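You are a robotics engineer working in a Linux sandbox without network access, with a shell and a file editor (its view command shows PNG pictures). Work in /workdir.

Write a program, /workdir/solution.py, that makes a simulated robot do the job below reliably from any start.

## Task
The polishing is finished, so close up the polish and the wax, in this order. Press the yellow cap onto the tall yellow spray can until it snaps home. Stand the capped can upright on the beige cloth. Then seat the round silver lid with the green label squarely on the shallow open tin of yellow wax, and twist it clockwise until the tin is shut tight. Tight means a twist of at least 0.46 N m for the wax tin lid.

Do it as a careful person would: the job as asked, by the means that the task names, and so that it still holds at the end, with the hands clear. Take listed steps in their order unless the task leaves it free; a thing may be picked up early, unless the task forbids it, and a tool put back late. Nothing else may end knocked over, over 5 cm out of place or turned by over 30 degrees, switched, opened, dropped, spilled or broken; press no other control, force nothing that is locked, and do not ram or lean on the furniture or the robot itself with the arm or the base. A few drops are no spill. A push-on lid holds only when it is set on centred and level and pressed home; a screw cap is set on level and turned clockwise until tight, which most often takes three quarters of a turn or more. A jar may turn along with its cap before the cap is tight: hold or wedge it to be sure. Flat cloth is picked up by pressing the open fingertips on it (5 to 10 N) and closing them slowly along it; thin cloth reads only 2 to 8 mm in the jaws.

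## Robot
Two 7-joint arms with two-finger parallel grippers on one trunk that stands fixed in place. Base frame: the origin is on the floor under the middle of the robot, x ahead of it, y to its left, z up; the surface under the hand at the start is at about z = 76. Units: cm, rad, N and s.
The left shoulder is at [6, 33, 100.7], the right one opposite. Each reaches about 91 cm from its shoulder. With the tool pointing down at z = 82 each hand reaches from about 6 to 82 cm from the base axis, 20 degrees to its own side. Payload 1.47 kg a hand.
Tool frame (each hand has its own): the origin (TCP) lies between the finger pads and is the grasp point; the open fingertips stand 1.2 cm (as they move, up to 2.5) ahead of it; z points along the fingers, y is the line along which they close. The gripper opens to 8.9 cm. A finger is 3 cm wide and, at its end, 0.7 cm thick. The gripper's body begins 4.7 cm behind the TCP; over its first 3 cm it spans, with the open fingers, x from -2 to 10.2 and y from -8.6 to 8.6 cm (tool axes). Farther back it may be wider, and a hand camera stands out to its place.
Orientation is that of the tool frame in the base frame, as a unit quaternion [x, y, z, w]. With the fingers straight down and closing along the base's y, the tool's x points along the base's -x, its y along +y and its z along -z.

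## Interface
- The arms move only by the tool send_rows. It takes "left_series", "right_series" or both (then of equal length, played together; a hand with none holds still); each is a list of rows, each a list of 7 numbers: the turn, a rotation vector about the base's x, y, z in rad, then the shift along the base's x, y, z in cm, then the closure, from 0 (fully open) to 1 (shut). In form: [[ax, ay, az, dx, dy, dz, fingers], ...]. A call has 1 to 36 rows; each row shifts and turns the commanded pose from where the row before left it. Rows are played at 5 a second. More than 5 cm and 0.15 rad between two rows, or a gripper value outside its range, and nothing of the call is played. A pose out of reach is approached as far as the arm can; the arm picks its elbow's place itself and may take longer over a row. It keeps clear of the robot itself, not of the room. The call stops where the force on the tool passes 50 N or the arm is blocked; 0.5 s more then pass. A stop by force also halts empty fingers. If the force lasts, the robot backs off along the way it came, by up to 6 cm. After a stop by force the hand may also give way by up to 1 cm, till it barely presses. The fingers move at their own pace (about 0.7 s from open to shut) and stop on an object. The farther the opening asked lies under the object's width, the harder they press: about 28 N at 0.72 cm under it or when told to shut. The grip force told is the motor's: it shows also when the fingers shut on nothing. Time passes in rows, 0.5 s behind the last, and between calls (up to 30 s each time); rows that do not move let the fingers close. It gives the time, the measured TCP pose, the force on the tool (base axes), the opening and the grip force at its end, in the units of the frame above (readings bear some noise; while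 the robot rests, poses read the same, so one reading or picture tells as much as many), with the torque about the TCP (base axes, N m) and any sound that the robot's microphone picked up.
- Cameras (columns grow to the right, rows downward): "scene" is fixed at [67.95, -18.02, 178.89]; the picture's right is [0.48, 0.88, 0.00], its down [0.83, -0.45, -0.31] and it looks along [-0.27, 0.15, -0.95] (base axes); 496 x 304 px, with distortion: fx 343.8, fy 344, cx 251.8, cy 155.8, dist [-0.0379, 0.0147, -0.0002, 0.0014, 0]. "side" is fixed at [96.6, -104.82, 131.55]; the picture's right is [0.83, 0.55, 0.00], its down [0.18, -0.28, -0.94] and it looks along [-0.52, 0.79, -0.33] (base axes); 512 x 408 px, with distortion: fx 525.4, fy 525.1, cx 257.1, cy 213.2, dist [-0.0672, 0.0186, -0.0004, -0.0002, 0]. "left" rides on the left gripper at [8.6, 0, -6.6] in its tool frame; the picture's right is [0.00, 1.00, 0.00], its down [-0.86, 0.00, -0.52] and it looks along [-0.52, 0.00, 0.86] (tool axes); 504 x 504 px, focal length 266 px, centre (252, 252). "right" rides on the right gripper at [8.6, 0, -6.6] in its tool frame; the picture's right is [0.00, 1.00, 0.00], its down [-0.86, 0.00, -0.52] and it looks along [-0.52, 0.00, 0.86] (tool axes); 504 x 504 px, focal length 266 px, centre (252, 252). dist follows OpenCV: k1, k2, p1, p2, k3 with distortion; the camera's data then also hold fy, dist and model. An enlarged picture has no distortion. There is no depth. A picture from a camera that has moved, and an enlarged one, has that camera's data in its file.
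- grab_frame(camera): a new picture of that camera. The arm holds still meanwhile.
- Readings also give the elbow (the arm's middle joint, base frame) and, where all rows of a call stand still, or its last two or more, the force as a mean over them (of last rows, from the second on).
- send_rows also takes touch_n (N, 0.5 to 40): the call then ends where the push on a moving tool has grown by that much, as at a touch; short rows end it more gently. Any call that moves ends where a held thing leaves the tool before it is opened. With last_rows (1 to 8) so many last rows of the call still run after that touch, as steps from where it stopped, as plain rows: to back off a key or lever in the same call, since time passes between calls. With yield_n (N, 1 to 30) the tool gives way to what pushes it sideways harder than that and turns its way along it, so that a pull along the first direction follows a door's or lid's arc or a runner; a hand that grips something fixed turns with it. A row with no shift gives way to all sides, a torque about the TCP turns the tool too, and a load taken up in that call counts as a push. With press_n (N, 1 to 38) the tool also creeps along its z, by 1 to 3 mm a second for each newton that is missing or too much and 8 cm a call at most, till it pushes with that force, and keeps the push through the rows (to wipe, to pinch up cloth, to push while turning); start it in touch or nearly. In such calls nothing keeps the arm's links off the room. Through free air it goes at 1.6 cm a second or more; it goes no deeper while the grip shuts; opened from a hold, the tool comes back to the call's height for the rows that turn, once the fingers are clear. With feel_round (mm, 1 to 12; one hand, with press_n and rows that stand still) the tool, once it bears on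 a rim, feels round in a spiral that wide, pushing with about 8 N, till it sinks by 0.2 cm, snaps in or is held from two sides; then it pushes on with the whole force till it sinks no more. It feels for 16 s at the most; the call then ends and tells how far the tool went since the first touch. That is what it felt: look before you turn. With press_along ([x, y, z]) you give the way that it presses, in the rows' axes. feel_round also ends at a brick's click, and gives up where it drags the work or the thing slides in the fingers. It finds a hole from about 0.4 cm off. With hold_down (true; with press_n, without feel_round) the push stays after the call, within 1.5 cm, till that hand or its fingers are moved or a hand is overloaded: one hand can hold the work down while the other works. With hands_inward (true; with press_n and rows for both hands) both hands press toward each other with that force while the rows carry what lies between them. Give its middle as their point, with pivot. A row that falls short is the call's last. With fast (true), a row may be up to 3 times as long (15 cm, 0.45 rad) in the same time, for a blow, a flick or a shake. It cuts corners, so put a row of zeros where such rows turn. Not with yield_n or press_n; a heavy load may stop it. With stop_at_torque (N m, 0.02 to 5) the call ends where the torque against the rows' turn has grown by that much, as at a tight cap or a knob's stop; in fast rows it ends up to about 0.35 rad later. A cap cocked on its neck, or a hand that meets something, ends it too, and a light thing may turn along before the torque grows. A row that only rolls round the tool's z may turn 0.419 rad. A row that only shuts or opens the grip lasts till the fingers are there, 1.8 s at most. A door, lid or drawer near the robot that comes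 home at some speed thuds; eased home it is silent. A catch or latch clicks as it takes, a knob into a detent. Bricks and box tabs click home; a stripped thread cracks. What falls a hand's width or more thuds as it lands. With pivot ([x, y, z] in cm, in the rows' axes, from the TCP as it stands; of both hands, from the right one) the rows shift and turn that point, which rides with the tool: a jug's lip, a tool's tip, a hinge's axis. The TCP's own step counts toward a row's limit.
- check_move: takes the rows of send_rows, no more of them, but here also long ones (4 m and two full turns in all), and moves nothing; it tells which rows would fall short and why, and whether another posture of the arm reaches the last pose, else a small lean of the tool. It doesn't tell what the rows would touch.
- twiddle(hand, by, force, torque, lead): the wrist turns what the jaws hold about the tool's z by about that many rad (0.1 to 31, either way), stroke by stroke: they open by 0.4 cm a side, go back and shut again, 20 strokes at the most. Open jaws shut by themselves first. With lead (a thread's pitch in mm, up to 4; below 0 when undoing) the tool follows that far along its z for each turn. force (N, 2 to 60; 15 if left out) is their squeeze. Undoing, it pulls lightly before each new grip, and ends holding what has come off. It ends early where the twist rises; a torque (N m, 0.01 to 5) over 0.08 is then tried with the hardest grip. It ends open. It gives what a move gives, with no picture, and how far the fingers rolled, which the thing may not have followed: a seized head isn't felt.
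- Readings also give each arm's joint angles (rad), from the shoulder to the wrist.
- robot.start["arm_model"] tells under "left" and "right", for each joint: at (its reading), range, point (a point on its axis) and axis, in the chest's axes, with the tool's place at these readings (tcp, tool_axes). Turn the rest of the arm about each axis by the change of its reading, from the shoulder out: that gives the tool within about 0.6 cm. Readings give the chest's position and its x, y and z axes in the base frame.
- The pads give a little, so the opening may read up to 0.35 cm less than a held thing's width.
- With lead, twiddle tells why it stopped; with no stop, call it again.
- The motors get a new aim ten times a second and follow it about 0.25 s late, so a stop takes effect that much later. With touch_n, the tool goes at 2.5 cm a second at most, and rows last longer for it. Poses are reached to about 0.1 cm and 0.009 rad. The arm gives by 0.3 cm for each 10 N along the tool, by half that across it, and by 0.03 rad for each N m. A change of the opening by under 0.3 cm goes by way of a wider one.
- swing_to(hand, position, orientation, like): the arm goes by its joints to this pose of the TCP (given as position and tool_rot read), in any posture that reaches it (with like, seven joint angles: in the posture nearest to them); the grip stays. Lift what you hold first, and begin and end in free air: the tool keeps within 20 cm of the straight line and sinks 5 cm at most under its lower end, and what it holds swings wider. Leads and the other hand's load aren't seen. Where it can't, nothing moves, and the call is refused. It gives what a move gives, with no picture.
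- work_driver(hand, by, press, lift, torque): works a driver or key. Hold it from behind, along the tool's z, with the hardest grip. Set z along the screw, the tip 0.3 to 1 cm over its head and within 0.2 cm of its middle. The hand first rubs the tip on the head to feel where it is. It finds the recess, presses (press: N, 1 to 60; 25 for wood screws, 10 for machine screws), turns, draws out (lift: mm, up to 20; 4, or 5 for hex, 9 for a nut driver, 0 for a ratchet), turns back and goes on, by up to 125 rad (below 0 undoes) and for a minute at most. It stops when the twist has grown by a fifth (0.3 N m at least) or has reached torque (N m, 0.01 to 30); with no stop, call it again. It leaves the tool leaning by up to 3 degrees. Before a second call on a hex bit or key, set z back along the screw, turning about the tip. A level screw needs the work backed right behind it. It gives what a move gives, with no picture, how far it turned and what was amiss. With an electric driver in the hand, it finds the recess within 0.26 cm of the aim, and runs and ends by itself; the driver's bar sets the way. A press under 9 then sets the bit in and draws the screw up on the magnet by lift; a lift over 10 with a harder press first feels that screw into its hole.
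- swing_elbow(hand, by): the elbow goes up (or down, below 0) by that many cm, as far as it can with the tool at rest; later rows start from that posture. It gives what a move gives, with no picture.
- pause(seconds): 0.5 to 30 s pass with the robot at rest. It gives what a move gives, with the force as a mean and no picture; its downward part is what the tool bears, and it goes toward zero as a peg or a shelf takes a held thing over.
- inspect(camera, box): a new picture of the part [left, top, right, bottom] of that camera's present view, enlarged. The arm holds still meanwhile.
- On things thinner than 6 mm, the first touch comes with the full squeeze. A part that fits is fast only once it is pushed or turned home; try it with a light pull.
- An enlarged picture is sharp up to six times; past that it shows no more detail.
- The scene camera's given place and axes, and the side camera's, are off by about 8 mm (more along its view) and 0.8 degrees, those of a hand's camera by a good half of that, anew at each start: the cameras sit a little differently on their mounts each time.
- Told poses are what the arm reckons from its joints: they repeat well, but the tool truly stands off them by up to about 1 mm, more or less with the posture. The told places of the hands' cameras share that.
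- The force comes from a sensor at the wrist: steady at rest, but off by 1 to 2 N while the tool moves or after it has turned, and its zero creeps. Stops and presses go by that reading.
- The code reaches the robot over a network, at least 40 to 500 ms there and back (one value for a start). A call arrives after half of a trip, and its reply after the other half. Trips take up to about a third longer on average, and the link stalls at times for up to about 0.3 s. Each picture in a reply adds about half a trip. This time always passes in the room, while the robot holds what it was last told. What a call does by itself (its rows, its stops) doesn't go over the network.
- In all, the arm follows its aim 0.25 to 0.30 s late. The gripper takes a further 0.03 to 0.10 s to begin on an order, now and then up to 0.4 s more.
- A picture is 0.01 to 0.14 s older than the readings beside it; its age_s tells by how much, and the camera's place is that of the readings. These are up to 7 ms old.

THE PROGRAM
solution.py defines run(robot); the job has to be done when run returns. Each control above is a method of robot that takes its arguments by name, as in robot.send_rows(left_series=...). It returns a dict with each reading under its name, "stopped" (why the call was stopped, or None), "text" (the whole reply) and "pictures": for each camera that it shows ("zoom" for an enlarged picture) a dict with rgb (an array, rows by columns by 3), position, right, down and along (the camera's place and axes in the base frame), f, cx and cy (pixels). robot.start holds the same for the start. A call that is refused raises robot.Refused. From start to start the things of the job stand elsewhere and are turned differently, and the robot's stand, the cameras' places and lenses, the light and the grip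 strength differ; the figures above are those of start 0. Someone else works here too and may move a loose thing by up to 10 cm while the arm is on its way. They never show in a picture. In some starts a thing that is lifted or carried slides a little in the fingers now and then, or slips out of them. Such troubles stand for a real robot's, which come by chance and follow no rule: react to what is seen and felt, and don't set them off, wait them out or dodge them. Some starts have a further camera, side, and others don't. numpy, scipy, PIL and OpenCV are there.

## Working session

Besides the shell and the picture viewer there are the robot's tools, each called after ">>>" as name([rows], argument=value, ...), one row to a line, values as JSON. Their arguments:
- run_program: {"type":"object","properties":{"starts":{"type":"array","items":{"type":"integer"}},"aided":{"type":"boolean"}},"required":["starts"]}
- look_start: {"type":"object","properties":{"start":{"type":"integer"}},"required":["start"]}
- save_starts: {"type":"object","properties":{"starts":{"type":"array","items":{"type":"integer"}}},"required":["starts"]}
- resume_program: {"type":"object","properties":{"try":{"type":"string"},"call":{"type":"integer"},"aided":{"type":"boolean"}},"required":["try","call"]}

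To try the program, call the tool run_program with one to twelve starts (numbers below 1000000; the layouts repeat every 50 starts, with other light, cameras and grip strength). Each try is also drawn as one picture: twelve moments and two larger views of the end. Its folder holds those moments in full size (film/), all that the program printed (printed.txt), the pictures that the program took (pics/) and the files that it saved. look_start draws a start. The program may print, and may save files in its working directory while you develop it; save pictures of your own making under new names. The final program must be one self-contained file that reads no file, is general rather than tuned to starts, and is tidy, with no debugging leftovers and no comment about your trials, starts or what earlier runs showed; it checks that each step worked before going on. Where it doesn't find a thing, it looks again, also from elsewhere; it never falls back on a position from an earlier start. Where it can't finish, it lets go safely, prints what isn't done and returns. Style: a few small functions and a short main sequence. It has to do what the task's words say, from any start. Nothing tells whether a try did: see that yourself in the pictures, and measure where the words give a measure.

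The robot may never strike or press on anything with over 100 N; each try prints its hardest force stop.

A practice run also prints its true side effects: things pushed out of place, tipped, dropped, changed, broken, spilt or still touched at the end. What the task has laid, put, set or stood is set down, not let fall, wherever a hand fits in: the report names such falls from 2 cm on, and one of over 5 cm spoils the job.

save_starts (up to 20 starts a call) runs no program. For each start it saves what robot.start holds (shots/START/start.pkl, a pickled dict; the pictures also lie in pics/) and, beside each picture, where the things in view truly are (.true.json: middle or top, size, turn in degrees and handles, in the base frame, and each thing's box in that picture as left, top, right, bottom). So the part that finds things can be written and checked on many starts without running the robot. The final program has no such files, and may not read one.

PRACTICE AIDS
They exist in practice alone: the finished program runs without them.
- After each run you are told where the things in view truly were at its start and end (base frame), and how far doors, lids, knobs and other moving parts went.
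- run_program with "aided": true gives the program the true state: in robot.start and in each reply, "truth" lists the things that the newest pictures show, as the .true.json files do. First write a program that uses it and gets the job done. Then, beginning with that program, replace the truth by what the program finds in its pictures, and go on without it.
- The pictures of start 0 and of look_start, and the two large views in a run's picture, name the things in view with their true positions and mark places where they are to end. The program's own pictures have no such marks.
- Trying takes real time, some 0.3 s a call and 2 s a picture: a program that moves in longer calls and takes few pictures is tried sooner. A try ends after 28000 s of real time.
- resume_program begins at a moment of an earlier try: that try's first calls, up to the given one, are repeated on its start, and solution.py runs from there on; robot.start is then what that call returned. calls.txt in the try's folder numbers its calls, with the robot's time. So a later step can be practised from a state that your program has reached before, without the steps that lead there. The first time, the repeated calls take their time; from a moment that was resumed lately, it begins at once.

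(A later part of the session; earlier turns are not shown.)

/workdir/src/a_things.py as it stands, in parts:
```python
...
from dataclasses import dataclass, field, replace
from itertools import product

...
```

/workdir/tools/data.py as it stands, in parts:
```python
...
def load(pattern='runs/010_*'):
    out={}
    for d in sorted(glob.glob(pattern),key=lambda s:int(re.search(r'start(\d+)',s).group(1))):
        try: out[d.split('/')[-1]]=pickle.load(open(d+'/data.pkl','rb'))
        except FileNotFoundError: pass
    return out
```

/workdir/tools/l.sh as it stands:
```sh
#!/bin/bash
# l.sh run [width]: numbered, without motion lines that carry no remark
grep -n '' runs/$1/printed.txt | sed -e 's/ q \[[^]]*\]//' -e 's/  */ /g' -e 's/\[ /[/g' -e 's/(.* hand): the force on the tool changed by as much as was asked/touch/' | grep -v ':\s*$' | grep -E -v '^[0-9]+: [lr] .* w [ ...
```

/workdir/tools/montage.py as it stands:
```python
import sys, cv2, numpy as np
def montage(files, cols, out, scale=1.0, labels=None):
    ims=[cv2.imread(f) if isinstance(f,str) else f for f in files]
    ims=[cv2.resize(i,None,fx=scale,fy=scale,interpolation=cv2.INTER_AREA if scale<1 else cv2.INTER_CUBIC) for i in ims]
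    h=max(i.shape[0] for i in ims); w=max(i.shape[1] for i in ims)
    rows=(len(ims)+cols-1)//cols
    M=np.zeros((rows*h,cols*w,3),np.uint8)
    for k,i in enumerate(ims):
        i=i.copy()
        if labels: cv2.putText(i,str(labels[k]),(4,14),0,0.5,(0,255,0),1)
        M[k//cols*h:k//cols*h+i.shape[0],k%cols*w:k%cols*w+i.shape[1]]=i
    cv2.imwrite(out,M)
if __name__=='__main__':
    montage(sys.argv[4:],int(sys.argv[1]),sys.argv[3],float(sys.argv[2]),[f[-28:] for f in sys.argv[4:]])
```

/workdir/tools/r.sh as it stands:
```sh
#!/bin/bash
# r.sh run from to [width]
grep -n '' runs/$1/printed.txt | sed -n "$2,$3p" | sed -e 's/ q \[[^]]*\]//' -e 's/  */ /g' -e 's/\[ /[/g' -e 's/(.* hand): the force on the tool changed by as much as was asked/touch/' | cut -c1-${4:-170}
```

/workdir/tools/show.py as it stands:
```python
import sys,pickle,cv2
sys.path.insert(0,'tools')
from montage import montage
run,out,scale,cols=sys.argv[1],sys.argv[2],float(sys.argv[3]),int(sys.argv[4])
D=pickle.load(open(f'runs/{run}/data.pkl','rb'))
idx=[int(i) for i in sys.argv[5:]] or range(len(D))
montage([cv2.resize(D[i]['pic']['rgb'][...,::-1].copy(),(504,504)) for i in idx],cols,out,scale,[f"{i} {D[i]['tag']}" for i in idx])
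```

```bash
cd /workdir; tail -4 runs/015_start0/printed.txt | cut -c1-200; python3 -m pyflakes --version; sed -i 's/^from itertools import product/from itertools import product, takewhile/' src/a_things.py; grep -H Setback runs/015_*/printed.txt | cut -c1-150; bash tools/l.sh 015_start7 170 | tail -n +9 | grep -v '^[0-9]*: *\(File\|\^\|~\|r = f\|try\)' | head -56
```

```text
                ^^^^^^^^^
NameError: name 'takewhile' is not defined

                                                                                                                                                                                                        
runs/015_start3/printed.txt:Setback: the yellow cap slipped out of the fingers
runs/015_start7/printed.txt:Setback: the capped can slid in the fingers
runs/015_start7/printed.txt:Setback: the yellow cap slid in the fingers
52:# examine p26 True [0.54, 0.52] spray can [41.99 18.06 85.75] tilt 0.0 ERR [-0.01 -0.04 0.05] true tilt 0
59:# examine p31 True [0.82, 0.9] yellow cap [45.99 -20. 78.6 ] tilt 0.0 ERR [-0.01 -0. 0. ] true tilt 0
65:# spot p32 True [0.82, 0.8] yellow cap [46.02 -20.03 78.6 ] tilt 0.0 ERR [0.02 -0.03 0. ] true tilt 0
71:# check_grasp p33 1.03 [-0.03 0.21 0. ] yellow cap [47.07 -1.9 89.95] tilt 0.2 ERR [-0.03 0. -0.05] true tilt 1
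73:# check_grasp p34 1.07 [-0.03 0.21 0. ] yellow cap [41.95 18.1 100.13] tilt 0.3 ERR [-0.05 0. -0.17] true tilt 1
74:# spot p34 True [1.07, 0.4] spray can [41.96 18.07 85.75] tilt 0.0 ERR [-0.04 -0.03 0.05] true tilt 0
76: r 228.1 [42.01 18.14 95.16 -1.57 0. -0. ] f [-0.1 -0.5 0.6] t [0. -0.02 -0.01] w 5.65 27.0 touch_n=4 stopped in row 20 touch
79:# spot p35 True [1.07, 0.36] capped can [41.97 18.14 86.8 ] tilt 0.0 ERR [-0.03 0.04 1.1 ] true tilt 0
82: r 240.8 [42.01 16.94 100.18 -1.57 -0.05 -0. ] f [-0.2 -0.4 1. ] t [0.02 -0.02 0. ] w 0.0 21.9 touch_n=3 stopped in row 10 touch
83: r 245.5 [42.08 17.01 99.98 -1.57 -0.02 0.01] f [-2.3 -3. 26.8] t [0.17 0.06 0.02] w 0.0 22.0 press_n=27 heard: snap
91:# examine p40 True [0.59, 0.6] capped can [41.96 18.08 86.8 ] tilt 0.0 ERR [-0.04 -0.02 1.1 ] true tilt 0
94:# find_cloth p41 [1.0, 0.31] cloth [68. -28. 76.3] tilt 0.0 ERR [1.4 -1. -0.5] true tilt None
98:# spot p42 True [1.0, 0.43] capped can [41.99 18.16 86.8 ] tilt 0.0 ERR [-0.01 0.06 1.1 ] true tilt 0
104:# check_grasp p43 1.0 [-0. 6.67 0. ] capped can [43.96 -0.57 88.63] tilt 0.2 ERR [-0.04 0.13 1.13] true tilt 0
106:# check_grasp p44 1.08 [-0. 6.67 0. ] capped can [62.48 -9.63 88.61] tilt 0.2 ERR [0.08 0.27 1.11] true tilt 2
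107: r 315.1 [67.96 -28.02 100.3 -1.57 -0. 0. ] f [-0.1 0.5 0.2] t [-0.06 -0.01 -0.01] w 5.62 24.2 heard: pop
108:# check_grasp p45 0.71 [-0. 6.67 0. ] capped can [67.98 -28.02 93.63] tilt 0.2 ERR [0.68 -2.32 7.73] true tilt 2
109:# spot p45 True [0.83, 0.22] cloth [70. -28.5 76.3] tilt 0.0 ERR [2.8 -1.4 -0.1] true tilt None
111:# check_grasp p46 0.71 [-0.35 7.61 0.04] capped can [69.93 -28.88 92.65] tilt 2.2 ERR [2.63 -3.08 6.75] true tilt 1
112:Setback: the capped can slid in the fingers
113:# free_spot [53. -31.]
116:# check_grasp p47 0.33 [-3.47 6.28 0.56] capped can [52.7 -34.2 89.86] tilt 32.2 [-0. 0.53 0.85] ERR [-14.6 -8.4 3.96] true tilt 1
117:# free_spot [53. -31.]
120:# check_grasp p48 0.41 [-3.47 6.28 0.56] capped can [53.05 -30.94 88.65] tilt 0.5 ERR [-14.25 -5.14 2.75] true tilt 1
123:# free_spot [53. -31.]
126:# check_grasp p49 0.46 [-3.47 6.28 0.56] capped can [52.98 -31.04 88.62] tilt 0.3 ERR [-14.32 -5.24 2.72] true tilt 1
129:# free_spot [53. -31.]
132:# check_grasp p50 0.46 [-3.47 6.28 0.56] capped can [52.97 -31.06 88.62] tilt 0.3 ERR [-14.33 -5.26 2.72] true tilt 1
136: r 368.3 [53.03 -31.66 79.16 -1.57 0.59 -0. ] f [-0.4 -0.1 -0.2] t [0.05 -0.01 -0.02] w 5.62 24.7 touch_n=5 stopped in row 10 touch
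148:# examine p55 False [0.05, 0.05] capped can [60.56 -32.06 78.85] tilt 90.0 [-0.97 0.25 0. ] ERR [-6.74 -6.26 -7.05] true tilt 1
155:# examine p60 False [0.04, 0.04] spray can [49.71 -32.1 78.85] tilt 90.0 [0.89 0.45 0. ] ERR [-17.59 -6.3 -7.05] true tilt 1
162:# examine p65 True [0.33, 0.42] spray can [67.42 -25.71 85.75] tilt 0.0 ERR [0.12 0.09 -0.15] true tilt 1
169:# examine p70 True [0.8, 0.85] yellow cap [52.94 -30.16 78.6 ] tilt 0.0 ERR [0.04 0.04 0. ] true tilt 0
175:# spot p71 True [0.8, 0.78] yellow cap [52.93 -30.18 78.6 ] tilt 0.0 ERR [0.03 0.02 0. ] true tilt 0
181:# check_grasp p72 0.98 [-0.04 0.11 -0. ] yellow cap [67.47 -25.7 100.19] tilt 0.2 ERR [0.07 0. -0.21] true tilt 0
182:# spot p72 False [0.2, 0.0] spray can [67.42 -25.71 85.75] tilt 0.0 ERR [0.12 0.09 -0.15] true tilt 1
184:# check_grasp p73 0.97 [0.03 -1.45 -0.01] yellow cap [67.55 -25.64 103.3 ] tilt 0.4 ERR [0.05 0.06 0. ] true tilt 0
185:Setback: the yellow cap slid in the fingers
186:# free_spot [53. -31.]
189:# check_grasp p74 1.19 [0.03 -1.45 -0.01] yellow cap [53. -30.93 82.57] tilt 0.3 ERR [-0. 0.07 0.07] true tilt 1
191: r 530.8 [53.1 -30.97 78.23 -1.58 -0.01 0. ] f [0.1 0. 0.1] t [0. -0.01 0. ] w 5.54 25.9 touch_n=5 stopped in row 12 touch
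204:# examine p79 True [0.34, 0.43] spray can [67.44 -25.72 85.75] tilt 0.0 ERR [0.14 0.08 -0.15] true tilt 1
211:# examine p84 True [0.8, 0.84] yellow cap [53.07 -31.01 78.6 ] tilt 0.0 ERR [-0.03 -0.01 0. ] true tilt 0
217:# spot p85 True [0.8, 0.74] yellow cap [53.1 -31.05 78.6 ] tilt 0.0 ERR [0. -0.05 0. ] true tilt 0
223:# check_grasp p86 0.98 [-0.01 0.11 -0. ] yellow cap [67.37 -25.73 99.97] tilt 0.3 ERR [0.07 -0.03 -0.03] true tilt 0
224:# spot p86 True [0.21, 0.0] spray can [67.35 -25.72 85.75] tilt 0.0 ERR [0.05 0.08 -0.15] true tilt 1
226: r 630.4 [67.4 -25.72 94.74 -1.57 0. -0.01] f [-0.4 0. 1.5] t [-0.02 0.02 0. ] w 5.62 28.0 touch_n=4 stopped in row 21 touch
229:# spot p87 True [0.21, 0.37] capped can [67.34 -25.85 86.8 ] tilt 0.4 ERR [0.04 -0.05 0.9 ] true tilt 1
232: r 643.5 [67.38 -27.11 100.31 -1.57 -0.05 0.01] f [-0.1 -0.2 0.6] t [0.03 -0.01 0. ] w 0.0 23.4 touch_n=3 stopped in row 8 touch
233: r 648.3 [67.6 -27.23 100.08 -1.57 -0.04 0.03] f [-4.1 -0.8 27.1] t [0.37 0.09 0.04] w 0.0 22.8 press_n=27 heard: snap
241:# examine p92 True [0.43, 0.51] capped can [67.63 -25.87 86.8 ] tilt 0.0 ERR [0.23 0.13 0.9 ] true tilt 1
245:# find_cloth p94 [0.88, 0.31] cloth [68. -28. 76.3] tilt 0.0 ERR [0.8 -0.9 -0.1] true tilt None
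249:# spot p95 True [0.88, 0.35] capped can [67.56 -25.92 86.8 ] tilt 0.0 ERR [0.16 0.08 0.9 ] true tilt 1
255:# check_grasp p96 0.92 [-0.02 6.74 0. ] capped can [67.97 -27.99 93.49] tilt 0.1 ERR [0.07 0.01 0.99] true tilt 1
256:# spot p96 True [1.0, 0.29] cloth [68. -28. 76.3] tilt 0.0 ERR [0.7 -0.9 -0.2] true tilt None
258: r 714.8 [68.04 -27.97 93.57 -1.57 0. 0. ] f [0.1 -0.3 -1.6] t [0.02 -0.02 0.01] w 5.65 27.7 touch_n=8 stopped in row 26 touch
python3.13: No module named pyflakes
```

```bash
cd /workdir && python3 tools/show.py 015_start7 view/a.png 0.9 3 33 36 42 43 44 45; bash tools/r.sh 015_start7 99 107 140; sed -n '107p' runs/015_start7/printed.txt | cut -c100-400; python3 - <<'E'
import pickle
D=pickle.load(open('runs/015_start7/data.pkl','rb'))
for i in (27,32,33,34,35,36,41,42,43,44,45):
    T=D[i]['truth']; print(i,T['wax tin']['centre'],T['lid']['centre'],T['lid']['tilt'],T['furniture polish can']['centre'],T['furniture polish can']['tilt'])
E
bash tools/l.sh 015_start3 170 | grep -B3 -A7 Setback
```

```text
99: r 289.8 [42.02 18.17 99.89 -1.57 0. 0. ] f [0.1 0. -0.1] t [0.01 0.02 0. ] w 8.89 0.0
100: r 295.3 [41.99 18.11 93.41 -1.57 0. 0. ] f [-0.2 -0.2 0.2] t [0.03 -0.02 0. ] w 8.89 0.0 touch_n=4
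101: r 297.5 [41.99 18.14 93.47 -1.57 0. 0.01] f [-0.3 -0.2 0. ] t [0.03 -0.03 0. ] w 5.69 27.8
102: r 299.0 [41.99 18.13 95.26 -1.57 -0. 0. ] f [-0.1 -0.1 -3.2] t [0.02 -0.02 0. ] w 5.69 28.2
103: r 303.2 [43.98 -0.57 95.3 -1.57 0. -0. ] f [-0.8 0.3 -3. ] t [-0.02 0.05 -0.01] w 5.65 26.9
104:# check_grasp p43 1.0 [-0. 6.67 0. ] capped can [43.96 -0.57 88.63] tilt 0.2 ERR [-0.04 0.13 1.13] true tilt 0
105: r 309.1 [62.46 -9.63 95.28 -1.57 -0. 0. ] f [-0.1 -0.2 -2.9] t [0.03 0. 0. ] w 5.65 27.4
106:# check_grasp p44 1.08 [-0. 6.67 0. ] capped can [62.48 -9.63 88.61] tilt 0.2 ERR [0.08 0.27 1.11] true tilt 2
107: r 315.1 [67.96 -28.02 100.3 -1.57 -0. 0. ] f [-0.1 0.5 0.2] t [-0.06 -0.01 -0.01] w 5.62 24.2 heard: pop
.62 24.2 q [ 0.27  0.55 -0.28  1.21  0.15  1.4  -1.57] heard: pop
27 [43.6, -10.1, 77.1] [46.0, -20.0, 78.6] 0 [42.0, 18.1, 85.7] 0
32 [50.4, -4.3, 77.1] [46.0, -20.0, 78.6] 0 [42.0, 18.1, 85.7] 0
33 [48.5, -0.6, 77.1] [47.1, -1.9, 90.0] 1 [42.0, 18.1, 85.7] 0
34 [48.5, -0.6, 77.1] [42.0, 18.1, 100.3] 1 [42.0, 18.1, 85.7] 0
35 [48.5, -0.6, 77.1] [42.0, 18.1, 95.1] 0 [42.0, 18.1, 85.7] 0
36 [48.5, -0.6, 77.1] [42.0, 18.1, 95.0] 0 [42.0, 18.1, 85.7] 0
41 [48.5, -0.6, 77.1] [42.0, 18.1, 95.0] 0 [42.0, 18.1, 85.7] 0
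42 [48.5, -0.6, 77.1] [42.0, 18.1, 95.0] 0 [42.0, 18.1, 85.7] 0
43 [50.7, -1.6, 77.1] [44.0, -0.7, 96.7] 0 [44.0, -0.7, 87.5] 0
44 [60.8, -2.0, 77.1] [62.4, -9.6, 96.7] 2 [62.4, -9.9, 87.5] 2
45 [60.8, -2.0, 77.1] [67.9, -28.1, 100.9] 1 [67.3, -25.7, 85.9] 2
59:# examine p31 True [0.74, 0.8] yellow cap [41.05 -15.08 78.6 ] tilt 0.0 ERR [0.05 -0.08 0. ] true tilt 0
65:# spot p32 True [0.74, 0.81] yellow cap [41.02 -14.98 78.6 ] tilt 0.0 ERR [0.02 0.02 0. ] true tilt 0
70: r 180.6 [42.66 2.31 93.92 -1.58 0.01 0.01] f [0. -0.1 0.3] t [0.02 -0.01 0. ] w 0.0 20.2 stopped in row 15 (right hand): the held thing left the tool
71:Setback: the yellow cap slipped out of the fingers
82:# examine p37 True [0.51, 0.53] spray can [37.08 21.12 85.75] tilt 0.0 ERR [0.08 -0.08 0.05] true tilt 0
89:# examine p42 True [0.7, 0.79] yellow cap [45.54 -1.47 78.6 ] tilt 0.0 ERR [0.04 -0.07 0. ] true tilt 0
95:# spot p43 True [0.7, 0.84] yellow cap [45.51 -1.44 78.6 ] tilt 0.0 ERR [0.01 -0.04 0. ] true tilt 0
101:# check_grasp p44 0.91 [0.08 0.12 -0. ] yellow cap [37.18 21.08 100.14] tilt 0.2 ERR [0.08 -0.02 0.04] true tilt 0
102:# spot p44 True [0.91, 0.32] spray can [37.07 21.16 85.75] tilt 0.0 ERR [0.07 -0.04 0.05] true tilt 0
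104: r 263.5 [37.12 21.08 95.19 -1.57 0. -0. ] f [-0.1 0.1 0.3] t [-0.02 0.02 0. ] w 5.63 26.7 touch_n=4 stopped in row 18 touch
107:# spot p45 True [0.91, 0.44] capped can [37.09 21.19 86.8 ] tilt 0.0 ERR [0.09 -0.01 1.1 ] true tilt 0
```

View /workdir/view/a.png

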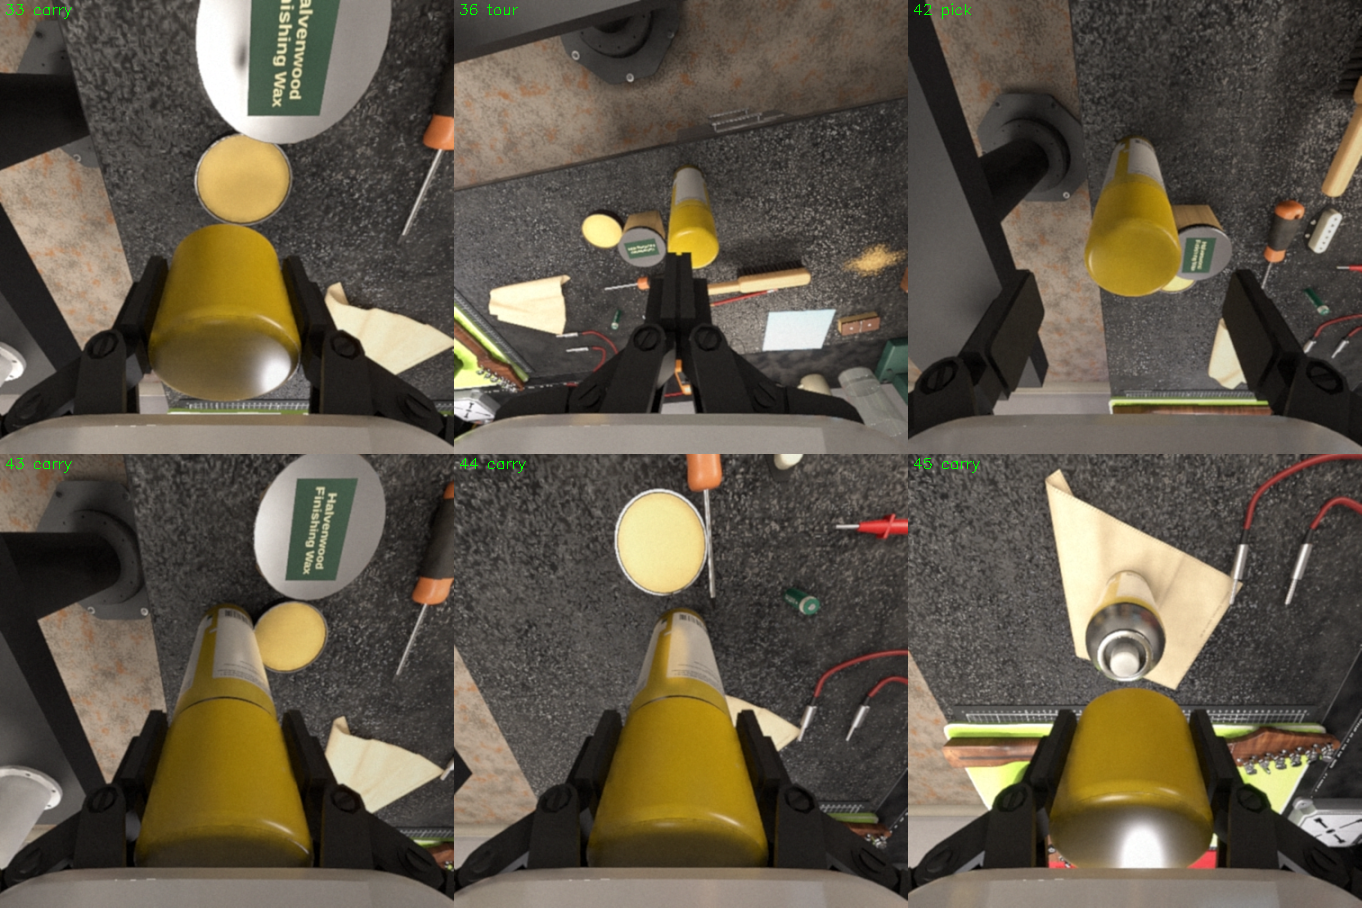

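```bash
cd /workdir && wc -l src/* && cat src/a_things.py src/b_vision.py
```

```text
  129 src/a_things.py
  181 src/b_vision.py
  205 src/c_hand.py
  272 src/d_job.py
  220 src/e_steps.py
   66 src/z_dev.py
 1073 total
"""Cap the polish, stand it on the cloth, then screw the lid tight on the wax tin.

Lengths are in cm. A tool pose is [x, y, z, yaw, pitch, roll]; with no turn the
fingers point down and the hand's camera is on the side of the robot.
"""
import re
from contextlib import suppress
from dataclasses import dataclass, field, replace
from itertools import product, takewhile

import cv2
import numpy as np
from scipy.ndimage import distance_transform_edt, gaussian_filter, gaussian_filter1d, grey_erosion
from scipy.optimize import least_squares
from scipy.spatial.transform import Rotation

BENCH = 76.0
UP = np.array([0.0, 0.0, 1.0])
DOWN = Rotation.from_quat([0, 1, 0, 0])
SLIDE, SHIFT, TUMBLE = np.eye(6)[[0, 1, 5]], np.eye(6)[:3], np.eye(6)   # ways a thing may move


class Setback(Exception):
    """A step did not work and has to be begun again."""


def rotation(pose):
    return Rotation.from_euler("ZYX", pose[3:]) * DOWN


def pose_at(point, z, yaw, pitch=0.0, tool_point=(0, 0, 0)):
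    """The pose that puts a point of the tool at height z over a point of the bench."""
    pose = np.array([point[0], point[1], z, yaw, pitch, 0.0])
    pose[:3] -= rotation(pose).apply(tool_point)
    return pose


def apart(a, b):
    """Distance as seen from above."""
    return np.linalg.norm(np.asarray(a)[..., :2] - np.asarray(b)[..., :2], axis=-1)


def resample(points, marks, new_marks):
    return np.column_stack([np.interp(new_marks, marks, column) for column in points.T])


def arc(radius, height, half_angle=np.pi, count=12):
    """Points on a circle round z, to both sides of x."""
    angles = half_angle * ((2 * np.arange(count) + 1) / count - 1)
    return np.c_[radius * np.cos(angles), radius * np.sin(angles), np.full(count, height)]


def arcs(*specs):
    return np.vstack([arc(*spec) for spec in specs])


# ---------------------------------------------------------------- the things

@dataclass(eq=False)
class Thing:
    """A round thing: its shape and colours about its centre, and where it was last seen."""
    name: str
    radius: float
    height: float
    rings: tuple = ()      # (radius, height) of the circles that make up its outline
    patches: tuple = ()    # (colour, points, whether they show it); x faces the camera
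    seam: tuple = ()       # a circle whose near half shows as an edge
    edges: str = "light"   # the picture layer in which its outline is clearest
    grip: float = 0.0      # height of the TCP over its centre when gripped standing
    perches: tuple = (0,)  # heights over the bench at which to look for it
    fallen: tuple = tuple(arc(1, 0))   # its axes after a fall
    centre: np.ndarray = None
    axis: np.ndarray = field(default_factory=UP.copy)

    @property
    def upright(self):
        return self.axis[2] > np.cos(0.15)

    @property
    def lying(self):
        return abs(self.axis[2]) < 0.7

    @property
    def motions(self):
        return SHIFT if len(self.perches) > 1 else SLIDE

    @property
    def half_height(self):
        return abs(self.axis[2]) * self.height / 2 + np.hypot(*self.axis[:2]) * self.radius

    @property
    def top(self):
        return self.centre[2] + self.half_height

    def turned(self, axis):
        """A copy that rests on the same surface with its axis another way."""
        other = replace(self, axis=axis)
        other.centre = self.centre + (other.half_height - self.half_height) * UP
        return other


def make_things():
    body = (("label", arcs((2.85, 3, 1), (2.85, -2, 1), (2.85, -7, 1)), True),
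            ("yellow", arcs((4.5, -10, 1.7)), False))
    can = Thing("spray can", 2.85, 19.5, ((2.75, -9.2), (2.8, 6.6), (1.7, 8.25)),
                body + (("yellow", arcs((2.85, 5.9, 1.2)), True),
                        ("yellow", arcs((2, 7.8), (1, 8.5)), False)),
                seam=(2.83, 6.5), grip=5.75)
    capped = Thing("capped can", 2.85, 21.6,
                   ((2.72, -9.9), (2.81, 5.6), (2.77, 10.25), (2.62, 10.5)),
                   body + (("yellow", arcs((2.8, 6, 1), (2.8, 9, 1), (1.7, 10.8)), True),
                           ("yellow", arcs((-4, 10.8, 1.5)), False)), seam=(2.82, 5.55), grip=6.6)
    cap = Thing("yellow cap", 2.85, 5.2, ((2.81, -2.66), (2.77, 2.08), (2.62, 2.3)),
                (("yellow", arcs((2.3, -2.2), (2.3, 2.2), (1, 0)), True),
                 ("yellow", arcs((5.2, 0)), False)), grip=0.2)
    tin = Thing("wax tin", 4.0, 2.2, ((3.852, 1.1),),
                (("wax", arcs((1.5, 1), (3.2, 1)), True), ("wax", arcs((4.8, 1)), False)),
                edges="yellowness", fallen=())
    lid = Thing("tin lid", 4.3, 1.1, ((4.17, 0.32),),
                (("green", arcs((1.2, 0.5), (1.8, 0.5)), True),
                 ("grey", arcs((3.9, 0.5)), True), ("green", arcs((5, 0.5)), False)),
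                grip=0.15, perches=(0, 2, 4.5, 7), fallen=tuple(arc(0.5 ** 0.5, 0.5 ** 0.5, count=8)))
    cloth = Thing("cloth", 8.0, 0.6,
                  patches=(("beige", arcs((2, 0), (5, 0)), True),
                           ("beige", arcs((6.5, 0), (8, 0, np.pi, 24)), True),
                           ("beige", arcs((16, 0)), False)))
    return can, capped, cap, tin, lid, cloth


# ---------------------------------------------------------------- seeing

BENCH_GRID = np.mgrid[20:78:0.5, -50:62:0.5].reshape(2, -1).T
SEEN = 0.2   # the least score that counts as having seen a thing


class View:
    """A picture from a hand's camera; mount is how far that camera sits off its told place."""

    def __init__(self, picture, mount):
        self.mount = mount
        self.origin = np.array(picture["position"])
        self.axes = np.array([picture["right"], picture["down"], picture["along"]]).T
        self.focal, self.middle = picture["f"], np.array([picture["cx"], picture["cy"]]) - 0.5
        self.layers = colour_layers(picture["rgb"].astype(np.float32))

    @property
    def eye(self):
        return self.origin + self.axes @ self.mount[:3]

    def project(self, points):
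        local = (points - self.eye) @ (self.axes @ Rotation.from_rotvec(self.mount[3:]).as_matrix())
        return local[..., :2] / np.maximum(local[..., 2:], 0.5) * self.focal + self.middle

    def sample(self, layer, pixels):
        """Values at these pixels, with a last axis for channels; NaN where nothing is seen."""
        grid = pixels.reshape(len(pixels), -1, 2).astype(np.float32)
        values = cv2.remap(self.layers[layer], grid, None, cv2.INTER_LINEAR, borderValue=[np.nan] * 4)
        return values.reshape(*pixels.shape[:-1], -1)

    def hide(self, points):
        """Blank what a convex body with these corners covers."""
        hull = cv2.convexHull(self.project(points).astype(np.int32))
        for layer in self.layers.values():
            cv2.fillConvexPoly(layer, hull, [np.nan] * 4)

    def hide_thing(self, thing, margin):
        ends = [(thing.radius + margin, end * thing.height / 2) for end in (-1, 1)]
        self.hide(surface(self, replace(thing, rings=ends)))


def colour_layers(rgb):
    r, g, b = np.moveaxis(cv2.GaussianBlur(rgb, (0, 0), 0.8), 2, 0)
    yellowness = (np.minimum(r, g) - b) / (np.maximum(r, g) + 15)
    hue = (g + 5) / (r + 5)
    soft = np.log(cv2.GaussianBlur(rgb, (0, 0), 4) + 10)
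    soft -= np.median(soft[len(soft) // 4:len(soft) // 2], axis=(0, 1))
    brightness = (r + g) / np.median(r + g + 1)
    yellow = (yellowness > 0.4) & (hue > 0.68) & (hue < 1.03)
    grey = np.ptp([r, g, b], axis=0) < 0.2 * (g + 15)
    layers = {
        "light": np.log(rgb + 30),
        "yellowness": 3 * yellowness,
        "yellow": yellow,
        "grey": grey,
        "label": yellow | (brightness > 1.15),
        "wax": (yellowness > 0.1) & (yellowness < 0.55) & (hue > 0.78) & (hue < 1.1) & (brightness > 1.3),
        "green": (g - r > 0.13 * (g + 15)) & (b < 1.02 * g) & (b > 0.55 * g),
        "beige": (yellowness > -0.02) & (yellowness < 0.33) & (hue > 0.8) & (hue < 1.06) & (brightness > 2),
        "bare": (np.abs(soft[..., 0] - soft[..., 2]) < 0.11) & (np.abs(soft.mean(2)) < 0.5),
    }
    return {name: np.ascontiguousarray(layer, np.float32) for name, layer in layers.items()}


def facing(view, centres, axis):
    """Axes (as rows) of a round thing, with x turned toward the camera."""
    y = np.cross(axis, view.eye - centres + 1e-6)
    y /= np.linalg.norm(y, axis=-1, keepdims=True)
    return np.stack([np.cross(y, axis), y, np.broadcast_to(axis, y.shape)], axis=-2)


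def colour_match(view, thing, centres):
    """How well, from 0 to 1, the picture shows the thing's colours at each of these centres."""
    axes, score = facing(view, centres, thing.axis), 1.0
    for colour, points, shown in thing.patches:
        values = view.sample(colour, view.project(points @ axes + centres[:, None]))[..., 0]
        seen = np.maximum(np.isfinite(values).sum(1), 0.4 * len(points))
        share = np.nansum(values, axis=1) / seen
        score = score * (share if shown else 1 - share)
    return score


def surface(view, thing):
    """Points on the thing's rings, in the base frame."""
    points = np.vstack([arc(radius, height, count=72) for radius, height in thing.rings])
    return points @ facing(view, thing.centre, thing.axis) + thing.centre


def outline(view, thing):
    """Points on the thing's visible edges, and the edges' directions in the picture."""
    points = surface(view, thing)
    pixels = view.project(points)
    hull = cv2.convexHull(pixels.astype(np.float32), returnPoints=False).ravel()
    hull = np.r_[hull, hull[0]]
    run = np.r_[0, np.cumsum(np.linalg.norm(np.diff(pixels[hull], axis=0), axis=1))]
    curves = [resample(points[hull], run, np.linspace(0, run[-1], 90, endpoint=False))]
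    if thing.seam:
        curves.append(arc(*thing.seam, 1.1, 40) @ facing(view, thing.centre, thing.axis) + thing.centre)
    along = np.vstack([np.gradient(view.project(curve), axis=0) for curve in curves])
    return np.vstack(curves), along / (np.linalg.norm(along, axis=1, keepdims=True) + 1e-9)


def match_edges(view, thing, reach):
    """Pair outline points with edges in the picture up to reach away.

    Gives the points, their pixels, the edges' normals (cm per pixel) and how many points were in sight.
    """
    points, along = outline(view, thing)
    across = along[:, ::-1] * [1, -1]
    scale = view.focal / np.maximum((points - view.eye) @ view.axes[:, 2:], 0.5)
    steps = np.arange(-30, 31)
    stride = np.maximum(reach * scale, 3) / 20 * across
    lines = view.project(points)[:, None] + steps[:, None] * stride[:, None]
    strips = np.mean([view.sample(thing.edges, lines + (side * scale * along)[:, None])
                      for side in np.linspace(-0.15, 0.15, 7)], axis=0)
    change = 7.5 * gaussian_filter1d(strips, 3, axis=1, order=1, truncate=2.5)
    slope = np.linalg.norm(change, axis=2) * np.where(change[..., 0] < 0, 1, 0.5)
    in_sight = np.isfinite(slope[:, 30])
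    slope, each = np.nan_to_num(slope), np.arange(len(points))
    shifts = np.mgrid[-20:21, -20:21].reshape(2, -1).T
    shifted = np.rint(shifts @ across.T).astype(int)
    expected = shifted[np.sqrt(slope)[each, shifted + 30].sum(1).argmax()]
    best = np.where(np.abs(steps - expected[:, None]) <= 9, slope, 0).argmax(1)
    good = in_sight & (slope[each, best] > 0.15) & (np.abs(steps[best] - expected) < 9)
    return points[good], lines[each, best][good], (across / scale)[good], in_sight.sum()


def fit(views, thing, motions, calibrate=False, first=1.0):
    """Move the thing along these motions (rows of shift and turn) till its outline lies on the edges.

    With calibrate the camera's mount is fitted too. Gives the share of the outline that fits.
    """
    mount = views[0].mount
    for reach in np.geomspace(first, 0.2, 4):
        matches = [match_edges(view, thing, reach) for view in views]

        def misses(x):
            motion = x[:len(motions)] @ motions
            turn = Rotation.from_rotvec(motion[3:]).as_matrix().T
            if calibrate:
                mount[:] = x[len(motions):]
            errors = [((view.project((points - thing.centre) @ turn + thing.centre + motion[:3]) - pixels)
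                       * normals).sum(1) for view, (points, pixels, normals, _) in zip(views, matches)]
            return np.concatenate([mount * np.repeat([0.03, 5], 3), motion * np.repeat([0.05, 0.3], 3), *errors])

        start = np.r_[np.zeros(len(motions)), mount if calibrate else []]
        x = least_squares(misses, start, loss="cauchy", f_scale=reach / 5, max_nfev=20).x
        errors = misses(x)[12:]
        motion = x[:len(motions)] @ motions
        thing.centre = thing.centre + motion[:3]
        thing.axis = Rotation.from_rotvec(motion[3:]).apply(thing.axis)
    in_sight = max(sum(match[3] for match in matches), 30 * len(views))
    pixel = np.linalg.norm(np.vstack([match[2] for match in matches]), axis=1)
    return np.exp(-(errors / np.hypot(0.06 + 0.004 * thing.height, 0.7 * pixel)) ** 2).sum() / in_sight


def rate(views, thing, motions, **options):
    """Fit a copy of the thing; gives its score by edges and colours, and the copy."""
    guess = replace(thing)
    edges = fit(views, guess, motions, **options) if thing.rings else 1.0
    return edges * np.mean([colour_match(view, guess, guess.centre[None]) for view in views]), guess


def best(rated):
    return max(rated, key=lambda pair: pair[0], default=(0.0, None))


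def sightings(view, thing, axes=(UP,)):
    """Rated guesses at where the thing rests with its axis along one of these."""
    found = []
    for guess, perch in product([replace(thing, axis=axis) for axis in axes], thing.perches):
        centres = np.c_[BENCH_GRID, np.full(len(BENCH_GRID), BENCH + perch + guess.half_height)]
        scores = colour_match(view, guess, centres)
        for _ in range(3):
            if scores.max() > 0.1:
                guess.centre = centres[scores.argmax()]
                scores[apart(centres, guess.centre) < thing.radius] = 0
                found.append(rate([view], guess, thing.motions))
    return found
```

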